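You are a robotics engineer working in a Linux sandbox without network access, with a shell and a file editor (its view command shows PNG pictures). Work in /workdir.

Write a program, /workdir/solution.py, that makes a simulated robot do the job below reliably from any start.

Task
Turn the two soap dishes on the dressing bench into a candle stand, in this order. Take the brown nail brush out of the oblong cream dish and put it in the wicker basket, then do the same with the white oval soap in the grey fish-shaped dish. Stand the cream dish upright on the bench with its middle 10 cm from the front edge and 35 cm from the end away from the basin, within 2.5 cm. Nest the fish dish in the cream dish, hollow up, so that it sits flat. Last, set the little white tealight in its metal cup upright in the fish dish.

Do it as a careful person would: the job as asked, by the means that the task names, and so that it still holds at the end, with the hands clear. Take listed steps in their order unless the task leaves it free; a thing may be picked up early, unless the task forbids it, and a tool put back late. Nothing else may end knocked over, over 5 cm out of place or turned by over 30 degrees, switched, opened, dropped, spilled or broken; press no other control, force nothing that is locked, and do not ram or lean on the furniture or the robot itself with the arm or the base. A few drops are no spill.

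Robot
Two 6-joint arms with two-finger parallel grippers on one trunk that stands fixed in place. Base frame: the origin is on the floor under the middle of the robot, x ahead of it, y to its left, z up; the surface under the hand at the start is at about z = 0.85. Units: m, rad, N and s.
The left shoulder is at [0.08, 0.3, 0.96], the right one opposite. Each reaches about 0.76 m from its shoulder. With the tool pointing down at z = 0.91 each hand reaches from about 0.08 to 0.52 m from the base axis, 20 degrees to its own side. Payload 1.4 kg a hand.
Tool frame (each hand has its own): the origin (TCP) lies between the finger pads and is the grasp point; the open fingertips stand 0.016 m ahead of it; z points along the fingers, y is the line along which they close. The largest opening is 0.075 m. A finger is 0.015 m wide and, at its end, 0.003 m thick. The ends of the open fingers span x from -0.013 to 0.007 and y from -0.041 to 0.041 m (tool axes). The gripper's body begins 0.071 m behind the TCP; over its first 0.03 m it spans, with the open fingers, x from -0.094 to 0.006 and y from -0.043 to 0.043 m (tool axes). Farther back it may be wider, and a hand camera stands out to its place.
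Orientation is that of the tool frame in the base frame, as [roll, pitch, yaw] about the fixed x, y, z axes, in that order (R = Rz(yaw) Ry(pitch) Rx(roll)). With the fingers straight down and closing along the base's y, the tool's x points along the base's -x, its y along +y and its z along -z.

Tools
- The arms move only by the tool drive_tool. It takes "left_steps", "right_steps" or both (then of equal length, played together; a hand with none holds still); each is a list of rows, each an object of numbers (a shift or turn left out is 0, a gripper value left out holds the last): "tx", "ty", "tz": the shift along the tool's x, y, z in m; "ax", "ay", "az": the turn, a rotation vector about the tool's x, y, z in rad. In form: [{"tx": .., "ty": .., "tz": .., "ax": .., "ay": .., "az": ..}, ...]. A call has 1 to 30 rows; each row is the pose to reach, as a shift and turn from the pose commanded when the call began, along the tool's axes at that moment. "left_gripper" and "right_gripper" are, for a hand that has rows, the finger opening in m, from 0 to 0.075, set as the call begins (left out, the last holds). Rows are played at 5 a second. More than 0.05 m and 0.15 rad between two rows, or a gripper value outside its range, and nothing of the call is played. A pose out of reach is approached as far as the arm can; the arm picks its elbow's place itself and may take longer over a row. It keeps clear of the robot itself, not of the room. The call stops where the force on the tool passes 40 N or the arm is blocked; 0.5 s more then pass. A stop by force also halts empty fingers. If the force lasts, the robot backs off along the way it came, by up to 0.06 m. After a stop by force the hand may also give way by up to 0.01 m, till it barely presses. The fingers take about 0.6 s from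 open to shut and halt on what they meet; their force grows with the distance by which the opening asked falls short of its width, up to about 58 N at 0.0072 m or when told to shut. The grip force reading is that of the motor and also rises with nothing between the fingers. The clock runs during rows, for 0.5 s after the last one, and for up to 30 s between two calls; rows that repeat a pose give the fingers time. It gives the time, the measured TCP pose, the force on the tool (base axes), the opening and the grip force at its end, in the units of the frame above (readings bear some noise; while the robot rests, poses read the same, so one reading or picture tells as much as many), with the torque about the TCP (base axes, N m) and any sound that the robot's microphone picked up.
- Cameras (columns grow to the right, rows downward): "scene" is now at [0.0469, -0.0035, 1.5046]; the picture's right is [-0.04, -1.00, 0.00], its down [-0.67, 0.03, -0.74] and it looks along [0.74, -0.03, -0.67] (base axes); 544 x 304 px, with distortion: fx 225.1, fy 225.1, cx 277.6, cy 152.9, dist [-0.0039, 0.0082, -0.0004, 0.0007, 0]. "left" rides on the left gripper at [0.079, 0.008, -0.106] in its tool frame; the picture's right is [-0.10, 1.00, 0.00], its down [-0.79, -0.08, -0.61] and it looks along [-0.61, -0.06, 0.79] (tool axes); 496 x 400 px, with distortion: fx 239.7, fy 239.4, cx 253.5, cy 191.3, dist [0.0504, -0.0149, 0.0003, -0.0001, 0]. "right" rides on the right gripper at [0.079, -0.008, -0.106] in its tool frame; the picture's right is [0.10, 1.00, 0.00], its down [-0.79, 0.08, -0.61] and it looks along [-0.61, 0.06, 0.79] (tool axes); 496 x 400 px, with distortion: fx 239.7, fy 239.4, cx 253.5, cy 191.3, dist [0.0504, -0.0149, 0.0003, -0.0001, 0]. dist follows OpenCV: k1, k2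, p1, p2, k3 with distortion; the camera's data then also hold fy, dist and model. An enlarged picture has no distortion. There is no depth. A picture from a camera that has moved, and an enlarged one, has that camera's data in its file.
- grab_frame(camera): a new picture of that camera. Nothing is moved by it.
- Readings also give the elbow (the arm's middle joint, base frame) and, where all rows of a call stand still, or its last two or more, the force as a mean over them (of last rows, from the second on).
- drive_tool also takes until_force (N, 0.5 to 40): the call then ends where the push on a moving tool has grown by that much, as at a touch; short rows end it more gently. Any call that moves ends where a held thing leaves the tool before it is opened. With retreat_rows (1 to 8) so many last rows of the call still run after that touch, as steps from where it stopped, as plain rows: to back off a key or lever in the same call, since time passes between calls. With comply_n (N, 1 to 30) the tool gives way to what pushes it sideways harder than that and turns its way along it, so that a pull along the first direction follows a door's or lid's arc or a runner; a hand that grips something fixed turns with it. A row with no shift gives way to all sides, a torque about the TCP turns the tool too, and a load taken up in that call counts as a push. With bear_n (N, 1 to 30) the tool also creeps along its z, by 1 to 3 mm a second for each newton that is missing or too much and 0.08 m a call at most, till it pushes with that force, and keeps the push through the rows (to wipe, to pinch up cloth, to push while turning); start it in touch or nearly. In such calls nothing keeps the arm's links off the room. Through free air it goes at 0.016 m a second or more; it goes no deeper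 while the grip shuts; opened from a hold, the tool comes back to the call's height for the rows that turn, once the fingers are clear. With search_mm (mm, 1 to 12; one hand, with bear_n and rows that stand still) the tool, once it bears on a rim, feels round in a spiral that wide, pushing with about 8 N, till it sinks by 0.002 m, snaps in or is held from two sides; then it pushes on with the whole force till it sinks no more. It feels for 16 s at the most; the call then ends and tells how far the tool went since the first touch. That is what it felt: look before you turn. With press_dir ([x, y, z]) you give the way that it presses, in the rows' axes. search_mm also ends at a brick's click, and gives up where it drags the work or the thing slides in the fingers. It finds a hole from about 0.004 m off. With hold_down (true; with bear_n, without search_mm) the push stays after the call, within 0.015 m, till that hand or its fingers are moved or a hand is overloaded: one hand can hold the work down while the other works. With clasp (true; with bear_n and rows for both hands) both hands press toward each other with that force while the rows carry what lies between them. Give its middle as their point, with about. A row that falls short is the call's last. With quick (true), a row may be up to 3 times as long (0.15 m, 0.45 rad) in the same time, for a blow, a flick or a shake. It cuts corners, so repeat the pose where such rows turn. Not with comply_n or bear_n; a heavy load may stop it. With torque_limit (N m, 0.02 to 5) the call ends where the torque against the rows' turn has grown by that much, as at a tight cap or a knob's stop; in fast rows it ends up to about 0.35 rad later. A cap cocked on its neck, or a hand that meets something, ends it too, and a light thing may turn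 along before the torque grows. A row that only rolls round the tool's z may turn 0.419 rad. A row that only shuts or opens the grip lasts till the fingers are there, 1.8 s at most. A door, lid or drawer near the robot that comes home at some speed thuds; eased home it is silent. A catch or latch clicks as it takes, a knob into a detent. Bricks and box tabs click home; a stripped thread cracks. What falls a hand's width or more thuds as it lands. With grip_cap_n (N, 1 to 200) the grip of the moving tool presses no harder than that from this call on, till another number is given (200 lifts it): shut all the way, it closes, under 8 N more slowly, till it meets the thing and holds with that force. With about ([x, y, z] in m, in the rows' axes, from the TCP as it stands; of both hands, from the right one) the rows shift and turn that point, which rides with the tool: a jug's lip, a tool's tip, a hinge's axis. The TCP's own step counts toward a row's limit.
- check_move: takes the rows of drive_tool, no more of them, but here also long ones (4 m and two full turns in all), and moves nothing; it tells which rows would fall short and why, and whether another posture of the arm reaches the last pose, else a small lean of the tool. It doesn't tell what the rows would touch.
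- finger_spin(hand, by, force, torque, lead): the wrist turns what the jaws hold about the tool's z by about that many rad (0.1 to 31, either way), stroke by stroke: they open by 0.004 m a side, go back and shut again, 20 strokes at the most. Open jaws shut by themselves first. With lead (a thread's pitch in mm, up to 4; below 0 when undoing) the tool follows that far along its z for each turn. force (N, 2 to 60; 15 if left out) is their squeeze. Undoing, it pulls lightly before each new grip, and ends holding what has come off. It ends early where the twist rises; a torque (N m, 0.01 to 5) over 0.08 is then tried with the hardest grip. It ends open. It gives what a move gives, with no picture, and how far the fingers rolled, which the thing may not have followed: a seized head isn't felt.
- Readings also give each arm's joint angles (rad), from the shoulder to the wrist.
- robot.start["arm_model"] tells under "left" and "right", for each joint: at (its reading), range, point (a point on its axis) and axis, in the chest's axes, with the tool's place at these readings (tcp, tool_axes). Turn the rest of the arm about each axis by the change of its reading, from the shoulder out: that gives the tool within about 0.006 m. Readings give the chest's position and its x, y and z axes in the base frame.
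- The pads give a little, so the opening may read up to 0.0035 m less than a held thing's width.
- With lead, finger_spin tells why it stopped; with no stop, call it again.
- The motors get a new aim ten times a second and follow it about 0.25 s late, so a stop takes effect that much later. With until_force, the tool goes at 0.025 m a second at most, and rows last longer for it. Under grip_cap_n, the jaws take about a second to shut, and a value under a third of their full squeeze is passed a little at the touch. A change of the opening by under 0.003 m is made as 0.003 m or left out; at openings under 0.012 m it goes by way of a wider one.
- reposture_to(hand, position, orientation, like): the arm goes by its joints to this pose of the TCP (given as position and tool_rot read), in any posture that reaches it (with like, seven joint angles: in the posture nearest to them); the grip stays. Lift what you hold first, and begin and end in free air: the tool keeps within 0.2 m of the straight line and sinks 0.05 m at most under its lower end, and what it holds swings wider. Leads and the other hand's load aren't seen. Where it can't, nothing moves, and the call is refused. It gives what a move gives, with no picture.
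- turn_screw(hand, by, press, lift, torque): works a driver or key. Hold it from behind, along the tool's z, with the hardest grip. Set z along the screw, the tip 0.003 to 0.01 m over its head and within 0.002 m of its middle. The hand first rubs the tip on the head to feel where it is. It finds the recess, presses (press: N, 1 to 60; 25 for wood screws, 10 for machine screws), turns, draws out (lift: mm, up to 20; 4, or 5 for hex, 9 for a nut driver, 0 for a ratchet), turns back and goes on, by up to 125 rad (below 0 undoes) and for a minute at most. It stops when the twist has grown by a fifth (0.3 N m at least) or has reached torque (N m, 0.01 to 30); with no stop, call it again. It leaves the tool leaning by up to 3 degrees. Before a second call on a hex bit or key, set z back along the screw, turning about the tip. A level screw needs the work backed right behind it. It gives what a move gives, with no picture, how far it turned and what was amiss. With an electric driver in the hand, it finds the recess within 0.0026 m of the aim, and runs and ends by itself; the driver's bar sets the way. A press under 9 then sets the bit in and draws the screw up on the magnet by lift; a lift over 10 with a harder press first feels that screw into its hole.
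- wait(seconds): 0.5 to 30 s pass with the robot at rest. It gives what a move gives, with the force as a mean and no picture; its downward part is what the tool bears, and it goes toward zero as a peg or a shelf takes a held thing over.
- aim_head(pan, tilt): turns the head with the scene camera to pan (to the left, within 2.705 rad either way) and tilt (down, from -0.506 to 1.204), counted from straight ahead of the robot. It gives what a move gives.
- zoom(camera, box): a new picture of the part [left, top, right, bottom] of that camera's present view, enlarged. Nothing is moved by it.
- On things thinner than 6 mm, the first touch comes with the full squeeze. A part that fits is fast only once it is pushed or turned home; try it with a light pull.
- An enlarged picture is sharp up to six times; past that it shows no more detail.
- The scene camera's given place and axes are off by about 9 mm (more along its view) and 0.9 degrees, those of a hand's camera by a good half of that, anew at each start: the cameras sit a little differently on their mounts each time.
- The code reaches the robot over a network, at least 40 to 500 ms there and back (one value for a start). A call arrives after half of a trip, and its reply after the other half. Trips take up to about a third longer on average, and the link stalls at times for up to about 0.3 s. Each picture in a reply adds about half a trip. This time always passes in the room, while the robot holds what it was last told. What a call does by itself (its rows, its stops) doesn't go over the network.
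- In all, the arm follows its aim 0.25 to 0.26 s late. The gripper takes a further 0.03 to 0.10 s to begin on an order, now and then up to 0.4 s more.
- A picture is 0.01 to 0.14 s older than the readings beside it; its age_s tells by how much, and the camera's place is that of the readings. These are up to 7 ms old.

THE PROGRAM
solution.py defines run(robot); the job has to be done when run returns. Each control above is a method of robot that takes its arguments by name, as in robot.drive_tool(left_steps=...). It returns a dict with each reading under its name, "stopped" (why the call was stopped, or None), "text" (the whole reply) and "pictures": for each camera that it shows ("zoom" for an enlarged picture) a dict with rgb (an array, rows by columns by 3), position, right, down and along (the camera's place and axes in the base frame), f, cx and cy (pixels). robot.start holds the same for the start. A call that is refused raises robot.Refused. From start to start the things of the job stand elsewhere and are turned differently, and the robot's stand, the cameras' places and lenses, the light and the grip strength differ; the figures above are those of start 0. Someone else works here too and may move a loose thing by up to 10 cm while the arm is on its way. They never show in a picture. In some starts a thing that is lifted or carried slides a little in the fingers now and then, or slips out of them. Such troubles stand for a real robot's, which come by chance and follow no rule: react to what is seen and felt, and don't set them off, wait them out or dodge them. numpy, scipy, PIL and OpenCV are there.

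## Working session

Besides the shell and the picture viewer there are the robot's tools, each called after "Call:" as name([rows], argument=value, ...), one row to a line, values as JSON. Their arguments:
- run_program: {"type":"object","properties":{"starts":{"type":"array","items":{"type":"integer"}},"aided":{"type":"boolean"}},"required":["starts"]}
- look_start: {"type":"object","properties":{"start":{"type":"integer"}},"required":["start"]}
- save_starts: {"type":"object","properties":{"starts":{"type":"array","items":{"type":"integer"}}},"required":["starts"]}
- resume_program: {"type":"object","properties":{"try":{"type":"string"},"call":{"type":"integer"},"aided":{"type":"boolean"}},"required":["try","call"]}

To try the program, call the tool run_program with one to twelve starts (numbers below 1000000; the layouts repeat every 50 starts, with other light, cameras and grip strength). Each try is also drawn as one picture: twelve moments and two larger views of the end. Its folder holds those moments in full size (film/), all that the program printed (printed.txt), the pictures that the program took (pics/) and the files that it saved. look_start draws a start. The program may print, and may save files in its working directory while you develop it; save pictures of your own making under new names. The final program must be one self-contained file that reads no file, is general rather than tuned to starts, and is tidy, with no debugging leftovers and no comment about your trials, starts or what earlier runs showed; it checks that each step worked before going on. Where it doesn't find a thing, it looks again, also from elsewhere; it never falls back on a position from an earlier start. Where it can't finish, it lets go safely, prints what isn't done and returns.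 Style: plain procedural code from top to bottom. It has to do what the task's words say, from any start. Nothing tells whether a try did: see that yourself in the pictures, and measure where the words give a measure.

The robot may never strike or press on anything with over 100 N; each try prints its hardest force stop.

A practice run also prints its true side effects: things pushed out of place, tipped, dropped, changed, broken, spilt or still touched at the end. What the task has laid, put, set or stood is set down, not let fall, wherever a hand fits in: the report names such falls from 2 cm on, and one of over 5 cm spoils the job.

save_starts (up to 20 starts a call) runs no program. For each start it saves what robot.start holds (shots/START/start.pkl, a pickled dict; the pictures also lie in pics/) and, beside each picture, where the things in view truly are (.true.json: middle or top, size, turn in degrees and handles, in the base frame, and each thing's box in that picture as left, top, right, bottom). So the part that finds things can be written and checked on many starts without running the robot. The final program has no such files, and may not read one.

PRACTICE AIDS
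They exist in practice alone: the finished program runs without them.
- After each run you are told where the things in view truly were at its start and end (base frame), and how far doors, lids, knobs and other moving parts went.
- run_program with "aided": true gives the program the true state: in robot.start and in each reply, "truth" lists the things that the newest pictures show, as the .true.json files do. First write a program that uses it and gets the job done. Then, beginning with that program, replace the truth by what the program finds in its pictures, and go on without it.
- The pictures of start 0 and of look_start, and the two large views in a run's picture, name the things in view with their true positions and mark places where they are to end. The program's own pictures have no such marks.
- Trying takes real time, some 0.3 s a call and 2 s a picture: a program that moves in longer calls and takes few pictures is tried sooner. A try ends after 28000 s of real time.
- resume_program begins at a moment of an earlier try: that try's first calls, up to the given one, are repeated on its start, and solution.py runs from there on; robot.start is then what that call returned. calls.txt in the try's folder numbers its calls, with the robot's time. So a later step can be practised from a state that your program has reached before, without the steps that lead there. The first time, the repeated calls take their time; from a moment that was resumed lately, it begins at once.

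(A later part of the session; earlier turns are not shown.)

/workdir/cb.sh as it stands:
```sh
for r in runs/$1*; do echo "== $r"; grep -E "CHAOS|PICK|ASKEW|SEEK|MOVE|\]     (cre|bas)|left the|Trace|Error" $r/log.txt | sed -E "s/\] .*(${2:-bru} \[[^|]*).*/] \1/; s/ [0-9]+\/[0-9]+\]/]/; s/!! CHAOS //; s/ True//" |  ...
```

```bash
cd /workdir; cat p4.py
```

```text
# ---------------------------------------------------------------- finding the things

FOUND = dict(basket=0.45, cream=0.58, fish=0.55, brush=0.6, soap=0.62, tealight=0.7)
ASKEW = np.radians(7)
MAY_BE_ASKEW = 'cream', 'fish', 'brush'
WHOLE_BENCH = (0.3, -0.48), (0.85, 0.48)


def apart(a, b):
    return np.linalg.norm(a[:2, 3] - b[:2, 3])


def lies_in(world, kind, holder):
    return kind in world and holder in world and holder in FLOORS and LAYERS.index(kind) > LAYERS.index(holder) and \
        (np.abs(apply(inv(world[holder]), [world[kind][:3, 3]])[0, :2]) < FLOORS[holder][1:]).all()


def in_sight(world):
    """The known things but for those in the basket, whose walls hide them."""
    return [kind for kind in world if kind == 'bench' or not lies_in(world, kind, 'basket')]


def stand_on_support(eye, world, kind):
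    """Slide a thing along the line of sight till it stands on the bench or on the floor of what holds it."""
    pose, foot = world[kind], BENCH_Z
    for holder in FLOORS:
        if lies_in(world, kind, holder):
            foot = world[holder][2, 3] + (NESTED_HEIGHT if kind == 'fish' else FLOORS[holder][0])
    foot += 0.0015 * (kind == 'brush')
    sight = pose[:3, 3] + [0, 0, EDGE_HEIGHT[kind]] - eye
    x, y, _ = eye + sight * (foot + EDGE_HEIGHT[kind] - eye[2]) / sight[2]
    world[kind] = standing(x, y, foot, yaw_of(pose))


def fit_world(view, world, loose, spread, camera):
    """Fit the things in sight, and the camera, to a picture. The loose ones may be a centimetre off;
    of one that lies askew, the height and the lean are in doubt too."""
    kinds = in_sight(world)
    things = [(kind, world[kind], np.diag([0.003, 0, 0, 0, 0, 0.01]) if kind == 'bench'
               else sliding(kind, 0.01 if kind in loose else 0.002)
               + np.diag([0, 0, 0.002, 0.05, 0.05, 0]) * (lean_of(world[kind]) > ASKEW)) for kind in kinds]
    poses, matches, remaining = fit(view, things, spread, [camera] + [world[kind] for kind in kinds], (4,) + FINE)
    return poses[0], remaining, dict(zip(kinds, poses[1:])), dict(zip(kinds, matches))


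def find_askew(view, world, kind, near, doubt, match):
    """Try whether a thing matches clearly better when it lies propped up or tumbled over, as it may after a slip;
    and if so, enter it in the world that way."""
    rolls, found = quarter_rolls(kind), []
    for roll in rolls[:2] if kind in MAY_BE_ASKEW else ():
        pose = near @ roll
        for _ in range(3):
            pose, better = locate(view, kind, pose, np.r_[doubt, 0.2, 0.2, 0.15], apply(pose, [[0, 0, EDGE_HEIGHT[kind]]])[0])
        if better > max(match + 0.1, FOUND[kind]):
            found.append((better, min((pose @ half for half in rolls[::2]), key=lean_of)))
    if found:
        world[kind] = max(found, key=lambda hit: hit[0])[1]
    return bool(found)


def find_again(view, world, kind, region):
    """Search a picture for a thing and enter it in the world. What lay in the basket has moved with it."""
    match, pose = search(view, kind, BENCH_Z + 0.005 * (kind != 'basket'), *region)
    propped = standing(*pose[:2, 3], BENCH_Z + NESTED_HEIGHT, yaw_of(pose))
    if 0.2 < match < FOUND[kind] + 0.05 and find_askew(view, world, kind, propped, [0.01, 0.01, 0.002], match):
        return True
    if match < FOUND[kind]:
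        return False
    contents = {other: inv(world[kind]) @ world[other] for other in LAYERS if kind == 'basket' and lies_in(world, other, kind)}
    world[kind] = pose
    stand_on_support(view['pose'][:3, 3], world, kind)
    world.update({other: world[kind] @ inside for other, inside in contents.items()})
    return True


def find_in_basket(view, world, kind):
    """Against the wicker the brush shows as a patch of half its warmth and the soap as one without any."""
    if GOALS[kind][0] != 'basket':
        return False
    grid = np.dstack(np.meshgrid(np.arange(-0.12, 0.12, 0.002), np.arange(-0.08, 0.08, 0.002), [0.03], indexing='ij'))
    grid = apply(world['basket'], grid)
    pixels = project(view, grid)
    free = cv2.erode(np.uint8(sample(view['free'], pixels) > 0.99), np.ones((9, 9), np.uint8)) > 0
    warmth = cv2.blur(sample(view['maps'], pixels)[..., 1], (9, 9))
    patch = free & (warmth < dict(brush=0.58, soap=0.2)[kind] * np.median(warmth[free])) if free.any() else free
    if patch.sum() < 15:
        return False
    if not lies_in(world, kind, 'basket'):
        world[kind] = standing(*grid[patch].mean(0)[:2], BENCH_Z + FLOORS['basket'][0], 0)
    return True

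# ---------------------------------------------------------------- the hand cameras

def hand_view(robot, arm):
    """A picture of the hand's camera, placed where the camera is believed to be. Nothing above the fingertips
    is the hand, however dark. What the hand holds is measured, unless it is the featureless soap, and blanked out."""
    view = make_view(robot.grab_frame(camera=arm['name'])['pictures'][arm['name']])
    arm['read'] = view['pose'] @ inv(arm['given mount'])
    view['pose'] = arm['mount']
    view['free'][14:int(project(view, [[0, 0, 0.016]])[0, 1]) - 10, 16:-16] = 1
    kind, in_hand = arm['held'] or (None, None)
    if kind == 'tealight':
        arm['held'] = kind, locate_by_wick(view, in_hand, unit(-where(arm)[2, :3] * [1, 0, 1]))
    elif kind in ('brush', 'cream', 'fish'):
        pose, match = locate(view, kind, in_hand, [0.004, 0.0015, 0.004, 0.1 if kind in RIMS else 0.03, 0.1, 0.05], np.zeros(3))
        if match > 0.5:
            arm['held'] = kind, pose
    arm['view'] = dict(blanked(view, [arm['held']] if arm['held'] else []), pose=where(arm) @ arm['mount'])
    return arm['view']


def calibrate_mount(robot, arm):
    """Find where the camera sits on the hand from the outline of the open fingers."""
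    view = hand_view(robot, arm)
    view = dict(view, pose=arm['mount'], free=np.ones_like(view['free']))
    poses, [(match, _)], _ = fit(view, [('fingers', np.eye(4), np.zeros((6, 6)))], np.diag(np.repeat([0.005, 0.007], 3) ** 2),
                                 widths=(10, 6, 3, 1.5, 1))
    if match > 0.6:
        arm['mount'] = poses[0]
    return match > 0.6


def camera_doubt(arm):
    """How the camera's pose follows the arm's error, and that error's covariance after one more move."""
    slopes = slopes_of(lambda error: true_pose(arm, joints_now(arm), error) @ arm['mount'], arm['error'])
    return slopes, arm['spread'] + np.diag(np.repeat([0.002, 0.006, 0.002, 0.0, 0.0005], 3) ** 2)


def learn_from(arm, camera, remaining):
    """Correct the arm's error so that its camera is where a picture shows it to be."""
    slopes, spread = camera_doubt(arm)
    gain = spread @ slopes.T @ inv(slopes @ spread @ slopes.T)
    for _ in range(2):
        arm['error'] = arm['error'] + gain @ step_between(where(arm) @ arm['mount'], camera)
    arm['spread'] = spread - gain @ slopes @ spread + gain @ remaining @ gain.T
    arm['view']['pose'] = camera


def look(robot, arm, world):
    """Take a picture with the hand's camera, and correct from it both the arm and the places of the things.
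    A thing that is not where it was is sought around there. Gives how well each thing matches."""
    view = hand_view(robot, arm)
    slopes, spread = camera_doubt(arm)
    spread = slopes @ spread @ slopes.T
    camera = likeliest_camera(view, [(kind, world[kind]) for kind in in_sight(world)], 2 * spread)
    camera, remaining, poses, matches = fit_world(view, world, [], spread, camera)
    moved = [kind for kind in LAYERS if kind in matches and matches[kind][1] > 0.6 and matches[kind][0] < FOUND[kind] - 0.15
             and find_again(dict(view, pose=camera), world, kind, world[kind][:2, 3] + [[-0.12], [0.12]])]
    if moved:
        camera, remaining, poses, matches = fit_world(view, world, moved, spread, camera)
    clear = {kind: poses[kind] for kind, (match, _) in matches.items() if kind != 'bench' and match > max(FOUND[kind] - 0.15, 0.4)}
    if clear:
        learn_from(arm, camera, remaining)
        world.update(clear)
    return collections.defaultdict(float, {kind: match for kind, (match, _) in matches.items()})

# ---------------------------------------------------------------- the head camera

def enlarged(robot, camera, x, y, width):
    """An enlarged picture of a camera; its middle and its width are tangents of the angle of view."""
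    lens = robot.start['pictures'][camera]
    size = lens['rgb'].shape[1::-1]
    half = 0.5 * width * np.array(size) / size[0]
    box = np.array([lens['cx'], lens['cy']] * 2) + lens['f'] * np.r_[[x, y] - half, [x, y] + half]
    return robot.zoom(camera=camera, box=[int(side) for side in np.clip(box, 0, size * 2)])['pictures']['zoom']


def head_view(robot, head):
    """The bench as the head's camera sees it, pieced together from enlarged pictures."""
    zoomed, centre = 610.0, np.array([530.0, 300.0])
    canvas = np.zeros((560, 1060, 3), np.uint8)
    for x, y in ((-0.435, -0.25), (0.435, -0.25), (-0.435, 0.22), (0.435, 0.22)):
        part = enlarged(robot, 'scene', x, y, 0.89)
        scale = zoomed / part['f']
        mapping = np.c_[scale * np.eye(2), centre - scale * np.array([part['cx'], part['cy']])]
        cv2.warpAffine(part['rgb'], mapping, canvas.shape[1::-1], canvas, cv2.INTER_CUBIC, cv2.BORDER_TRANSPARENT)
    view = make_view(dict(part, rgb=canvas, f=zoomed, cx=centre[0], cy=centre[1]))
    return dict(view, pose=head.setdefault('pose', view['pose']))


def watch_nest(robot, camera, camera_pose, world, fish, slack):
    """Measure the fish dish against the cream dish under it, in one sharp picture.
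    Gives its pose, and whether both dishes showed."""
    x, y, depth = apply(inv(camera_pose) @ fish, [[-0.01, 0, 0.02]])[0]
    view = dict(make_view(enlarged(robot, camera, x / depth, y / depth, max(0.5, 0.24 / depth))), pose=camera_pose)
    if camera != 'scene':
        view['free'][:len(view['free']) // 2] = 1
    (_, cream), [(cream_match, _)], _ = fit(blanked(view, [('fish', fish)]), [('cream', world['cream'], sliding('cream', 0.003))])
    view['pose'] = world['cream'] @ inv(cream) @ view['pose']
    fish, match = locate(view, 'fish', fish, slack, apply(fish, [[0, 0, 0.029]])[0])
    return fish, min(match, cream_match) > 0.45


def measure_nest(robot, head, world):
    """Find out how the fish dish leans where it lies in the cream dish."""
    level = standing(*world['fish'][:2, 3], BENCH_Z + NESTED_HEIGHT - 0.001, yaw_of(world['fish']))
    world['fish'] = watch_nest(robot, 'scene', head['pose'], world, level, [0.006, 0.008, 0.001, 0.2, 0.15, 0.1])[0]


def shows_to_head(robot, head, world, kind):
    """Whether the head's camera shows a thing, where it was or elsewhere."""
    view = head_view(robot, head)
    return fit_world(view, world, [], None, view['pose'])[3][kind][0] > FOUND[kind] - 0.1 or find_again(view, world, kind, WHOLE_BENCH)


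def level_head(view, head, world):
    """Correct the head camera's height and lean from the sizes and shapes of the things on the bench.
    The best of several fits is kept, each beginning from another height."""
    kinds, fits = [kind for kind in LAYERS if kind in world], []
    for height in np.linspace(-0.03, 0.03, 7):
        start = [nudge(view['pose'], [0, 0, height, 0, 0, 0])]
        for kind in kinds:
            sight = world[kind][:3, 3] + [0, 0, EDGE_HEIGHT[kind]] - view['pose'][:3, 3]
            start.append(frame(np.r_[-height * sight[:2] / sight[2], 0]) @ world[kind])
        fits.append(fit(view, [(kind, world[kind], sliding(kind, 0.02)) for kind in kinds],
                        np.diag([1e-4, 1e-4, 0.012, 0.01, 0.01, 1e-4]) ** 2, start, (3, 2, 1.5, 0.9, 0.9)))
    poses = max(fits, key=lambda result: sum(match for match, _ in result[1]))[0]
    head['pose'] = poses[0]
    world.update(zip(kinds, poses[1:]))


def survey(robot, head, world):
    """Bring the world up to date with the head's camera. A thing that doesn't show is struck out."""
    view = head_view(robot, head)
    matches = fit_world(view, world, LAYERS, None, view['pose'])[3] if world else {}
    lost = [kind for kind in LAYERS if kind not in world or kind in matches and matches[kind][0] < FOUND[kind] - 0.1]
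    for kind in lost:
        if not find_again(view, world, kind, WHOLE_BENCH) and kind != 'basket':
            world.pop(kind, None)
    if 'cream' not in world and 'fish' in world:
        trial = dict(world, cream=standing(*world['fish'][:2, 3], BENCH_Z, yaw_of(world['fish'])))
        stand_on_support(view['pose'][:3, 3], trial, 'fish')
        if fit_world(view, trial, LAYERS, None, view['pose'])[3]['cream'][0] > 0.5:
            world.update(trial)
    if world:
        poses = fit_world(view, world, LAYERS, None, view['pose'])[2]
        world.update({kind: poses[kind] for kind in LAYERS if kind in poses})
    if lies_in(world, 'fish', 'cream'):
        measure_nest(robot, head, world)
    return view


def first_survey(robot):
    """Find the things and the bench's corner, with the head turned another way for as long as one is missing."""
    results = []
    for pan, tilt in ((0.0, 0.95), (0.12, 0.88), (-0.15, 1.0), (0.0, 0.85)):
        robot.aim_head(pan=pan, tilt=tilt)
        head, world = {}, {}
        for _ in range(2):
            view = survey(robot, head, world)
            if len(world) >= 3:
                level_head(view, head, world)
            if len(world) == len(LAYERS):
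                break
        if world:
            corner = find_bench_corner(dict(view, pose=head['pose']), max(pose[1, 3] for pose in world.values()) + 0.04)
            world.update({} if corner is None else dict(bench=corner))
        if len(world) > len(LAYERS):
            return head, world
        results.append((len(world) + 9 * ('bench' in world and 'basket' in world), pan, tilt, head, world))
    _, pan, tilt, head, world = max(results, key=lambda result: result[0])
    robot.aim_head(pan=pan, tilt=tilt)
    return head, world

# ---------------------------------------------------------------- handling

PARKED = np.array([-0.9, -0.115, 1.84, 1.419, np.pi / 2, 0])
TOO_COSTLY = 15
FLAT = np.radians(2.4)


def lifted(pose, rise):
    return nudge(pose, [0, 0, rise, 0, 0, 0])


def drawn_out(pose, distance):
    """A tool pose moved upward along the plane of the finger pads."""
    closing = pose[:3, 1]
    return nudge(pose, np.r_[distance * unit([0, 0, 1] - closing[2] * closing), 0, 0, 0])


def rise(robot, arm, height):
    start = where(arm)
    return follow(robot, arm, [raised(arm, start, part) for part in np.linspace(0, height, 2 + int(height / 0.012))[1:]], 0.07, True)


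def come_down(robot, arm, pose):
    """Descend in two stages: the first takes up the joints' slack, so that the second ends where it should."""
    return glide(robot, arm, drawn_out(pose, 0.01)) and glide(robot, arm, pose) and settle(robot, arm, pose)


def park(robot, arm, world):
    travel(robot, arm, world, true_pose(arm, PARKED))
    set_fingers(robot, arm, FULL_OPENING)
    arm['spread'] = arm['spread'] + 0.05 * FIRST_DOUBT


def is_holding(arm):
    if not arm['held']:
        return False
    _, width, tolerance, _ = GRIPS[arm['held'][0]]
    return abs(arm['opening'] - width) < tolerance


def look_at(robot, arm, world, kind, least_match):
    """Whether the hand's camera shows the thing that is to be picked up, be it upright or askew."""
    match = look(robot, arm, world)[kind]
    return match < FOUND[kind] + 0.05 and find_askew(arm['view'], world, kind, world[kind], [0.004] * 3, match) or match > least_match


def aim_at(robot, arm, world, kind, goal):
    """Bring the open hand over a thing, looking at it on the way and from there. Gives the grasp, or None."""
    for _ in range(3):
        grasp, cost = choose_grasp(arm, world, kind, goal)
        lookout = viewpoint(arm, world, apply(world[kind], body_points(kind)), world[kind] @ grasp)
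        if cost > TOO_COSTLY or not travel(robot, arm, world, lookout):
            return None
        if not look_at(robot, arm, world, kind, 0.4):
            arm['spread'] = arm['spread'] + 0.5 * FIRST_DOUBT
            return None
        grasp, cost = choose_grasp(arm, world, kind, goal)
        before = world[kind]
        set_fingers(robot, arm, GRIPS[kind][0])
        if cost > TOO_COSTLY or not travel(robot, arm, world, drawn_out(before @ grasp, 0.03)):
            return None
        if look_at(robot, arm, world, kind, 0.3) and apart(before, world[kind]) < 0.008:
            return grasp
    return None


def grip(robot, arm, world, kind, grasp):
    if grasp is None or not come_down(robot, arm, world[kind] @ grasp):
        return False
    set_fingers(robot, arm, 0, GRIPS[kind][3])
    arm['held'] = kind, inv(grasp)
    del world[kind]
    return is_holding(arm)


def release(robot, arm, world):
    """Open the fingers a little. The thing is taken to lie right under them till a picture tells more."""
    kind, in_hand = arm['held']
    world[kind] = where(arm) @ in_hand
    stand_on_support(world[kind][:3, 3] + [0, 0, 1], world, kind)
    set_fingers(robot, arm, min(arm['opening'] + 0.014, FULL_OPENING))
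    arm['held'] = None


def take_post(robot, helper, arm, world):
    """Bring the idle hand's camera to where it sees the cream dish from the side."""
    aside = world['cream'][:3, 1] * np.sign(world['cream'][1, 1]) * helper['side']
    x, y, _ = where(arm)[:3, 3] + 0.2 * aside
    return travel(robot, helper, world, tool_pose((x, y, BENCH_Z + 0.145), np.arctan2(-aside[1], -aside[0]), 0.72))


def nest_miss(arm, in_hand, aim):
    """The shift and turn, in the aim's axes, that the held dish lacks; and what is left of them
    once the arm's upright joint has made up for the lengthwise part."""
    def held_at(joints):
        return inv(aim) @ true_pose(arm, joints) @ in_hand
    miss, swing = step_between(held_at(joints_now(arm)), np.eye(4)), slopes_of(held_at, joints_now(arm))[:, 0]
    return miss, miss - swing * miss[0] / swing[0]


def steer_into_nest(robot, arm, helper, head, world, seat):
    """Bring the fish dish to just above the very middle of the cream dish's rim; nowhere else does it rest flat.
    The head's camera shows best how far it is off sideways, the idle hand's how far lengthwise and in height."""
    if not take_post(robot, helper, arm, world):
        return False
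    look(robot, helper, dict(world))
    if not come_down(robot, arm, lifted(world['cream'] @ seat @ inv(arm['held'][1]), 0.006)):
        return False
    look(robot, arm, world)
    aim, in_hand = world['cream'] @ seat @ frame((0.0004, 0, 0.0027)), arm['held'][1]
    watchers = (('scene', head['pose'], [0.001, 0.002, 0.001, 0.01, 0.01, 0.02]),
                (helper['name'], helper['view']['pose'], [0.002, 0.0002, 0.002, 0.01, 0.01, 0.01]))
    for attempt in range(8):
        sightings = 0
        for camera, camera_pose, slack in watchers:
            fish, seen = watch_nest(robot, camera, camera_pose, world, where(arm) @ in_hand, slack)
            if seen:
                in_hand, sightings = inv(where(arm)) @ fish, sightings + 1
        if not sightings:
            return False
        tolerance = np.array([0.00025, 0.0022, 0.0018, 0.025, 0.025, 0.04]) * (1 + 0.1 * attempt)
        if (np.abs(nest_miss(arm, in_hand, aim)[0]) < tolerance).all():
            break
        for _ in range(4):
            if (np.abs(nest_miss(arm, in_hand, aim)[1]) < tolerance).all():
                break
            if not dab(robot, arm, aim @ inv(in_hand)):
                return False
        lengthwise = nest_miss(arm, in_hand, aim)[0][0]
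        if not sidle(robot, arm, (where(arm) @ in_hand)[:3, 3], aim[:3, 0], np.clip(lengthwise, -0.003, 0.003)):
            return False
    return is_holding(arm)


def put_down(robot, arm, helper, head, world, goal):
    """Carry the held thing over its goal, make sure from there that the goal is still in place, and set it down.
    Gives whether that was done."""
    if not is_holding(arm):
        return False
    support = goal[0]
    look(robot, arm, world)
    for _ in range(3):
        seat, cost = choose_place(arm, world, goal)
        before, pose = world[support], world[support] @ seat @ inv(arm['held'][1])
        if cost > TOO_COSTLY or not travel(robot, arm, world, lifted(pose, 0.11 if support == 'basket' else 0.035)):
            return False
        if look(robot, arm, world)[support] < 0.3 and support in ('basket', 'fish') and not shows_to_head(robot, head, world, support):
            return False
        if apart(before, world[support]) < 0.01:
            break
    else:
        return False
    pose = world[support] @ seat @ inv(arm['held'][1])
    if support == 'cream':
        arrived = steer_into_nest(robot, arm, helper, head, world, seat)
    else:
        arrived = (support != 'basket' or travel(robot, arm, world, lifted(pose, 0.025))) \
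            and come_down(robot, arm, lifted(pose, 0.004 if support == 'fish' else 0.002))
    if arrived:
        release(robot, arm, world)
    if support == 'cream':
        park(robot, helper, world)
    return arrived


def spare_goals(world, kind):
    """The roomiest spot along the bench's front on either side of the stand's place."""
    found = []
    for distances in (np.arange(0.19, 0.08, -0.02), np.arange(0.51, 0.72, 0.02)):
        spots = np.array([frame((0.1, -distance, 0)) for distance in distances])
        clouds = apply(world['bench'] @ spots, body_points(kind))
        cost = dread(gaps(world, clouds, [kind]), 0.025).sum(0) + np.abs(distances - 0.35)
        found.append((cost.min(), ('bench', spots[cost.argmin()])))
    return [goal for _, goal in sorted(found, key=lambda hit: hit[0])]


def move(robot, arm, helper, head, world, kind, goal):
    """Take a thing to a goal, or else to a spare spot, and bring the empty hand back. Gives whether it got to the goal."""
    grasp = aim_at(robot, arm, world, kind, goal)
    arrived = grip(robot, arm, world, kind, grasp) and rise(robot, arm, 0.02) and put_down(robot, arm, helper, head, world, goal)
    for spare in spare_goals(world, kind):
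        put_down(robot, arm, helper, head, world, spare)
    if is_holding(arm):
        height = apply(where(arm), moving_points(arm))[:, 2].min() - BENCH_Z
        glide(robot, arm, lifted(where(arm), -height), until_force=8)
    if arm['held']:
        release(robot, arm, world)
    glide(robot, arm, drawn_out(where(arm), 0.016))
    rise(robot, arm, 0.03)
    park(robot, arm, world)
    return arrived


def seek(robot, arms, world, kind, last_pose):
    """Look for a thing with the hands' cameras: where it last was, in the basket and along the bench."""
    spots = [world['basket']] + [world['bench'] @ frame((0.2, -distance, 0)) for distance in (0.15, 0.4, 0.65)]
    for spot in spots if last_pose is None else [last_pose] + spots:
        x, y = spot[:2, 3]
        arm = arms[int(y < -0.05)]
        near = tool_pose((np.clip(x - 0.05, 0.4, 0.62), y, BENCH_Z + 0.1), np.arctan2(y - SHOULDER[1] * arm['side'], x), 0.7)
        if travel(robot, arm, world, viewpoint(arm, world, oval(0.08, 0.08, BENCH_Z) + [x, y, 0], near)):
            look(robot, arm, world)
        park(robot, arm, world)
        if find_in_basket(arm['view'], world, kind) or find_again(arm['view'], world, kind, spot[:2, 3] + [[-0.17], [0.17]]):
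            return

# ---------------------------------------------------------------- the job

# Each step's thing and its goal: what it is to stand on, and where in that one's frame.
GOALS = dict(brush=('basket', frame((0, 0, FLOORS['basket'][0]))), soap=('basket', frame((0, 0, FLOORS['basket'][0]))),
             cream=('bench', frame((0.10, -0.35, 0))), fish=('cream', frame((0, 0, NESTED_HEIGHT))),
             tealight=('fish', frame((0, 0, FLOORS['fish'][0]))))
STEPS = dict(brush='put the nail brush in the basket', soap='put the soap in the basket',
             cream='stand the cream dish at its place', fish='nest the fish dish flat in the cream dish',
             tealight='set the tealight in the fish dish')


def tip_of(world):
    """How far from flat the nested fish dish is. To the head's camera a level one seems to lean away a little."""
    away, aside = world['fish'][:2, 2]
    return max(abs(away - 0.01), 0.75 * abs(aside))


def steps_left(world, most_lean):
    def is_done(kind, support, offset):
        if support == 'basket':
            return lies_in(world, kind, 'basket')
        return kind in world and support in world and apart(world[kind], world[support] @ offset) < 0.018 \
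            and (kind != 'fish' or tip_of(world) < most_lean * (1.25 if lies_in(world, 'tealight', 'fish') else 1))
    return [kind for kind, goal in GOALS.items() if not is_done(kind, *goal)]


def best_move(arms, world, kind, goals, failures):
    """The cheapest way of taking a thing to one of the goals: its cost, arm, thing and goal.
    An arm that has failed with the thing is less welcome."""
    return min(((choose_grasp(arm, world, kind, goal)[1] + 0.3 * failures[kind, arm['name']], arm, kind, goal)
                for goal in goals for arm in arms), key=lambda plan: plan[0])


def next_move(arms, world, kind, goal, failures):
    """The move that brings a thing to its goal. Whatever lies on it or in its way goes to a spare spot first,
    and so does the thing itself where no arm can take it all the way."""
    for other in reversed(LAYERS):
        if lies_in(world, other, kind):
            return best_move(arms, world, other, spare_goals(world, other), failures)
    plan = best_move(arms, world, kind, [goal], failures)
    for other in ('tealight', 'fish', 'cream') if plan[0] > 3 else ():
        if other in world and other != goal[0] and apart(world[other], world[kind]) > 0.03 \
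                and not any(lies_in(world, content, other) for content in LAYERS):
            cleared = {name: pose for name, pose in world.items() if name != other}
            if best_move(arms, cleared, kind, [goal], failures)[0] < plan[0] - 2:
                return best_move(arms, world, other, spare_goals(world, other), failures)
    return plan if plan[0] < TOO_COSTLY else best_move(arms, world, kind, spare_goals(world, kind), failures)


def work(robot, arms, head, world):
    """Do the first step that the pictures show undone, till none is left or one keeps failing.
    Where the fish dish has slid toward one end of the cream dish, it is next aimed a little toward the other."""
    tries, failures, last_poses, goals = collections.Counter(), collections.Counter(), {}, dict(GOALS)
    while True:
        todo = steps_left(world, FLAT if tries['fish'] < 9 else 3 * FLAT)
        if not todo or tries[todo[0]] >= 12:
            return
        tries[todo[0]] += 1
        if todo[0] not in world:
            seek(robot, arms, world, todo[0], last_poses.get(todo[0]))
            if todo[0] not in world:
                return
        cost, arm, kind, goal = next_move(arms, world, todo[0], goals[todo[0]], failures)
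        if cost > TOO_COSTLY:
            return
        arrived = move(robot, arm, arms[arm is arms[0]], head, world, kind, goal)
        failures[kind, arm['name']] += -1 if arrived else 1
        last_poses.update(world)
        view = survey(robot, head, world)
        if kind not in in_sight(world) and not find_in_basket(view, world, kind) and not find_again(view, world, kind, WHOLE_BENCH):
            seek(robot, arms, world, kind, last_poses[kind])
        if not arrived and lies_in(world, kind, 'basket'):
            print('Not done as asked, since it slipped and fell in:', STEPS[kind])
        if arrived and goal[0] == 'cream' and lies_in(world, 'fish', 'cream'):
            slide = np.clip((inv(world['cream']) @ world['fish'])[0, 3], -0.004, 0.004)
            goals['fish'] = 'cream', frame((-0.06 * slide, 0, 0)) @ goals['fish'][1]


def run(robot):
    arms = [new_arm(name, robot.start) for name in ('left', 'right')]
    for arm in arms:
        up = [raised(arm, where(arm), height) for height in np.arange(0.02, 0.13, 0.02)]
        follow(robot, arm, up + list(np.linspace(up[-1], PARKED, 20)))
        if not calibrate_mount(robot, arm):
            follow(robot, arm, np.linspace(PARKED, PARKED + [0.15, 0, 0, 0, 0, 0.5], 10))
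            calibrate_mount(robot, arm)
    head, world = first_survey(robot)
    if 'bench' in world and 'basket' in world:
        work(robot, arms, head, world)
    for kind in steps_left(world, FLAT):
        print('Not done:', STEPS[kind])
```

```bash
cd /workdir; cat p3.py; sh cb.sh 043_start640 bru 60
```

```text
# ---------------------------------------------------------------- keeping clear

# Things as obstacles: offset along x, half length, half width and corner radius of the top, its height,
# half the wall's thickness, and the slope of the wall's inner side (None for a solid thing).
SOLIDS = dict(basket=[(0, 0.143, 0.100, 0.028, 0.096, 0.005, 0.17)],
              cream=[(0, 0.061, 0.0435, 0.024, 0.0225, 0.0015, 0.4)],
              fish=[(0, 0.064, 0.043, 0.043, 0.0275, 0.0015, 0.45), (-0.077, 0.013, 0.024, 0.005, 0.026, 0, None)],
              brush=[(0, 0.048, 0.021, 0.004, 0.027, 0, None)],
              soap=[(0, 0.032, 0.023, 0.023, 0.033, 0, None)],
              tealight=[(0, 0.019, 0.019, 0.019, 0.017, 0, None)],
              warmer=[(0, 0.3, 0.3, 0.01, 0.4, 0, None)])
MIDDLE_HEIGHT = dict(brush=0.0135, soap=0.0165, cream=0.012, fish=0.015, tealight=0.008)


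def dotted(paths, spacing=0.012):
    dots = []
    for path in map(np.array, paths):
        for a, b in zip(path, path[1:]):
            dots += list(np.linspace(a, b, 2 + int(np.linalg.norm(b - a) / spacing)))
    return np.unique(np.round(dots, 4), axis=0)


def hand_points(opening):
    """Points along the edges of the fingers, the gripper's body, its camera and the wrist, in the tool frame."""
    depth, thickness = (0.016, 0, -0.026, -0.05, -0.066), np.array([0.003, 0.007, 0.017, 0.027, 0.027])
    paths = [np.c_[edge, side * (opening / 2 + thickness), depth] for side in (-1, 1)
             for edge in ((0.005, 0.006, 0.007, 0.007, 0.007), (-0.006, -0.02, -0.036, -0.088, -0.094))]
    paths += [[(0.007, -0.045, z), (0.007, 0.045, z), (-0.094, 0.045, z), (-0.094, -0.045, z), (0.007, -0.045, z)]
              for z in (-0.072,)]
    paths += [[(0.03 * np.cos(a) - 0.044, 0.03 * np.sin(a), z) for z in (-0.1, -0.17)] for a in (-1, 0, 1, np.pi)]
    paths += [[(-0.01, 0, -0.106), (0.07, 0, -0.104)]]
    paths += [[(x, -0.018, z), (x, 0.018, z)] for x, z in ((0.07, -0.106), (0.09, -0.099), (0.1, -0.122))]
    return dotted(paths)


def moving_points(arm):
    points = hand_points(arm['opening'])
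    return np.r_[points, apply(arm['held'][1], body_points(arm['held'][0]))] if arm['held'] else points


def gaps(world, points, without=()):
    """For each obstacle, how near it the nearest point of each cloud comes (below 0: inside). Floors don't count."""
    places = dict(world, warmer=world['bench'] @ frame((0.29, 0.37, 0)))
    found = []
    for kind in SOLIDS:
        if kind not in places or kind in without:
            continue
        x, y, z = np.moveaxis(apply(inv(places[kind]).astype(np.float32), np.float32(points)), -1, 0)
        for offset, length, width, radius, height, wall, slope in SOLIDS[kind]:
            u, v, up = np.abs(x - offset) - length + radius, np.abs(y) - width + radius, z - height
            out = np.sqrt(np.maximum(u, 0) ** 2 + np.maximum(v, 0) ** 2) + np.minimum(np.maximum(u, v), 0) - radius
            if slope is None:
                inside = np.maximum(up, out)
            else:
                inside = np.where(out * np.sin(slope) + up * np.cos(slope) < 0,
                                  up * np.sin(slope) - out * np.cos(slope), np.sqrt(out ** 2 + up ** 2))
            found.append(np.where(out < 0, inside, np.sqrt(out ** 2 + np.maximum(up, 0) ** 2)).min(-1) - wall)
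    return np.array(found)


def dread(gap, scale):
    """A cost that is 1 at a gap of zero, fades as the gap grows and climbs steeply below zero."""
    return np.exp(-np.maximum(gap, 0) / scale) + 3 * np.maximum(-gap, 0) / scale


def pose_cost(arm, world, poses, points, without=(), scale=0.007):
    """How unwelcome tool poses are: near the arm's limits or its full stretch, or with the given points near an obstacle."""
    joints, spare = joints_for(arm, poses)
    cost = 0.6 * dread(spare, 0.005) + 0.4 * np.exp(-np.maximum(joints[:, 2] - JOINT_LOW[2], 0) / 0.25)
    cost += 0.5 * np.exp(-np.maximum(joints_for(arm, frame((0, 0, 0.02)) @ poses)[1], 0) / 0.008)
    near = cost < 2.9
    clouds = apply(poses[near], points)
    cost[near] += dread(gaps(world, clouds, without), scale).sum(0) + dread(clouds[..., 2].min(-1) - BENCH_Z, scale / 3)
    return np.where(near, cost, cost + 50)

# ---------------------------------------------------------------- ways through the air

def room_along(arm, world, path, points):
    clouds = apply(np.array([true_pose(arm, joints) for joints in path]), points)
    return min(gaps(world, clouds).min(), clouds[..., 2].min() - BENCH_Z)


def route(arm, world, start, end):
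    """Joint readings for the lowest way that goes straight up, across with room to spare, and straight down."""
    points, ways = moving_points(arm), []
    for level in min(start[2, 3], end[2, 3]) + np.arange(0, 0.2, 0.012):
        rises = [max(level - pose[2, 3], 0) for pose in (start, end)]
        across = np.linspace(raised(arm, start, rises[0]), raised(arm, end, rises[1]), 24)
        ways.append((room_along(arm, world, across, points), rises, across))
        if ways[-1][0] > 0.028:
            break
    _, rises, across = max(ways, key=lambda way: way[0] - 0.03 * max(way[1]))
    up, down = ([raised(arm, pose, height) for height in np.arange(0, rise, 0.012)] for pose, rise in zip((start, end), rises))
    return up[1:] + list(across), down[::-1]


def travel(robot, arm, world, pose):
    across, down = route(arm, world, where(arm), pose)
    return follow(robot, arm, across) and (not down or follow(robot, arm, down, 0.1))

# ---------------------------------------------------------------- choosing grasps and places

# For each thing: the fingers' opening on the way in, its width between them, how far that may be off,
# and how hard to squeeze it.
GRIPS = dict(brush=(0.062, 0.0345, 0.0115, 30), soap=(0.058, 0.045, 0.008, 40), cream=(0.026, 0.003, 0.0026, 40),
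             fish=(0.026, 0.003, 0.0026, 40), tealight=(0.066, 0.038, 0.008, 10))
# Where a dish's long side is pinched: the middle of its rim (y, z), and the slope of its wall.
RIMS = dict(cream=(0.0434, 0.024, 0.31), fish=(0.043, 0.029, 0.35))


def grasps_of(kind, choices):
    """Tool poses in the thing's frame. A choice holds the heading, the tilt and a shift along the thing
    (for a dish, its sign tells which side is pinched)."""
    heading, tilt, shift = choices[:, :3].T
    if SYMMETRY[kind]:
        heading = np.where(np.cos(heading) > 0, 0, np.pi)
    if kind in RIMS:
        y, z, slope = RIMS[kind]
        side = np.sign(shift)[:, None]
        poses = tool_pose(side * [0, y, 0] + [0, 0, z], heading, tilt)
        poses[:, :3, :3] = turn(side * [-slope, 0, 0]) @ poses[:, :3, :3]
        return poses @ frame((0.002, 0, -0.0065))
    height, reach, back = dict(brush=(0.02, 0.012, 0.002), soap=(0.0155, 0, 0.0055), tealight=(0.013, 0, 0.002))[kind]
    return tool_pose(np.outer(shift, [reach, 0, 0]) + [0, 0, height], heading, tilt) @ frame((back, 0, -0.008))


def place_ranges(goal):
    if goal[0] == 'basket':
        return [(-0.12, 0.12), (-0.08, 0.08), (0.002, 0.03), (-1.3, 1.3), (0, 1.25), (-2.0, 2.0)]
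    return [(-np.pi, np.pi)]


def places_of(arm, world, kind, goal, in_hand, choices):
    """Tool poses that put a held thing at its goal, and what each costs. In the basket a choice holds the spot,
    the gap under the thing and the tool's angles; elsewhere the thing's turn about the vertical."""
    hand, support, seat = hand_points(GRIPS[kind][1] + 0.015), goal[0], world[goal[0]] @ goal[1]
    if support == 'basket':
        poses = tool_pose(np.zeros(3), *choices[:, 3:].T)
        things = poses @ in_hand
        middles = apply(things, [[0, 0, MIDDLE_HEIGHT[kind]]])[:, 0]
        lowest = np.minimum(apply(things, body_points(kind))[..., 2].min(1), apply(poses, hand)[..., 2].min(1) - 0.003)
        poses[:, :3, 3] = apply(seat, choices[:, :3]) - np.c_[middles[:, :2], lowest]
        fall = choices[:, 2] + middles[:, 2] - lowest - MIDDLE_HEIGHT[kind]
        cost = 0.35 * (fall / 0.015) ** 2 + 10 * np.maximum(np.abs(choices[:, :2]) - [0.1, 0.06], 0).sum(1)
    else:
        angle, cost = choices[:, 0], np.zeros(len(choices))
        if kind in RIMS:
            angle = np.round(angle / np.pi) * np.pi + 0.25 * np.sin(2 * angle) * (support == 'bench')
            cost = 3 * np.sin(angle) ** 2
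        things = np.tile(seat, (len(choices), 1, 1))
        things[:, :3, :3] = things[:, :3, :3] @ turn(np.outer(angle, [0, 0, 1]))
        poses = things @ inv(in_hand)
    passed = (kind,) if support in ('basket', 'bench') else (kind, 'cream', 'fish')
    cost += dread(gaps(world, apply(poses @ in_hand, body_points(kind)), passed), 0.007).sum(0)
    return poses, cost + pose_cost(arm, world, poses, hand, [kind]) + 0.2 * (1 + poses[:, 2, 2])


def choose_grasp(arm, world, kind, goal):
    """The grasp, in the thing's frame, that suits both picking it up and putting it at its goal; and its cost."""
    hand = hand_points(GRIPS[kind][0])
    upright = min(quarter_rolls(kind), key=lambda roll: lean_of(world[kind] @ roll))

    def cost(choices):
        grasps = upright @ grasps_of(kind, choices)
        total = pose_cost(arm, world, world[kind] @ grasps, hand, [kind]) + 0.3 * choices[:, 1] ** 2
        total += 0.05 * choices[:, 2] ** 2 * (kind == 'brush')
        fair = total < 20
        total[fair] += places_of(arm, world, kind, goal, inv(grasps[fair]), choices[fair, 3:])[1]
        return np.where(fair, total, total + 200)
    choice, least = cheapest(cost, scatter([(-np.pi, np.pi), (-0.5, 1.1), (-1, 1)] + place_ranges(goal), 12000), 60)
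    return upright @ grasps_of(kind, choice[None])[0], least


def choose_place(arm, world, goal):
    """Where the held thing is to lie, in the frame of its support; and the cost."""
    kind, in_hand = arm['held']
    choice, least = cheapest(lambda choices: places_of(arm, world, kind, goal, in_hand, choices)[1],
                             scatter(place_ranges(goal), 8000 if goal[0] == 'basket' else 400), 50)
    return inv(world[goal[0]]) @ places_of(arm, world, kind, goal, in_hand, choice[None])[0][0] @ in_hand, least


def viewpoint(arm, world, targets, near):
    """A tool pose close to another, from which the hand's camera has a good look at some points."""
    near_joints = joints_for(arm, near)[0]
    points, view = moving_points(arm), arm['view']
    free = cv2.blur(np.pad(view['free'][12:-12, 12:-12], 12), (15, 15))

    def cost(choices):
        poses = np.tile(near, (len(choices), 1, 1))
        poses[:, :3, 3] += choices[:, :3]
        poses[:, :3, :3] = turn(choices[:, 3:]) @ near[:3, :3]
        cameras = poses @ arm['mount']
        sight = cameras[:, :3, 3] - targets.mean(0)
        total = 3 * (1 - sample(free, project(view, targets, cameras)).mean(1)) + 2 * (1 - unit(sight)[:, 2])
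        total += 0.5 * np.sum((joints_for(arm, poses)[0] - near_joints) ** 2, 1) + 5 * np.linalg.norm(choices[:, :3], axis=1)
        return total + 2 * pose_cost(arm, world, poses, np.r_[points, points[points[:, 2] > -0.01] + [0, 0, 0.015]], (), 0.012)
    choice, _ = cheapest(cost, scatter([(-0.1, 0.1), (-0.1, 0.1), (0.035, 0.12), (-0.6, 0.6), (-0.6, 0.6), (-0.5, 0.5)], 2000), 20)
    return nudge(near, choice)
== runs/043_start640
[9] bru [0.46, -0.13, 0.876] y180.0 t0 ;[9] MOVE brush right basket [0.0, 0.0] 1.06;[18] PICK brush 0.0354;[22] drop brush (494.3 -122.1 993.7 y-1 l2.9);[31]   ASKEW brush 0.84 (453.1 -206.5 861.4 y53 l19.8);[31] bru [0.466, -0.207, 0.878] y54.0 t162 ;[31] MOVE brush right basket [0.0, 0.0] 1.37;[40] PICK brush 0.0434;[44] drop brush (462.5 -206.0 1023.2 y57 l24.7);[53] bru [0.591, -0.211, 0.863] y57.0 t0 ;[53] MOVE brush right basket [0.0, 0.0] 1.59;[62] PICK brush 0.0353;[66] drop brush (605.7 -157.0 994.1 y27 l4.8);[75] bru [0.693, -0.192, 0.869] y-28.0 t180 ;[79] SEEK brush;
```

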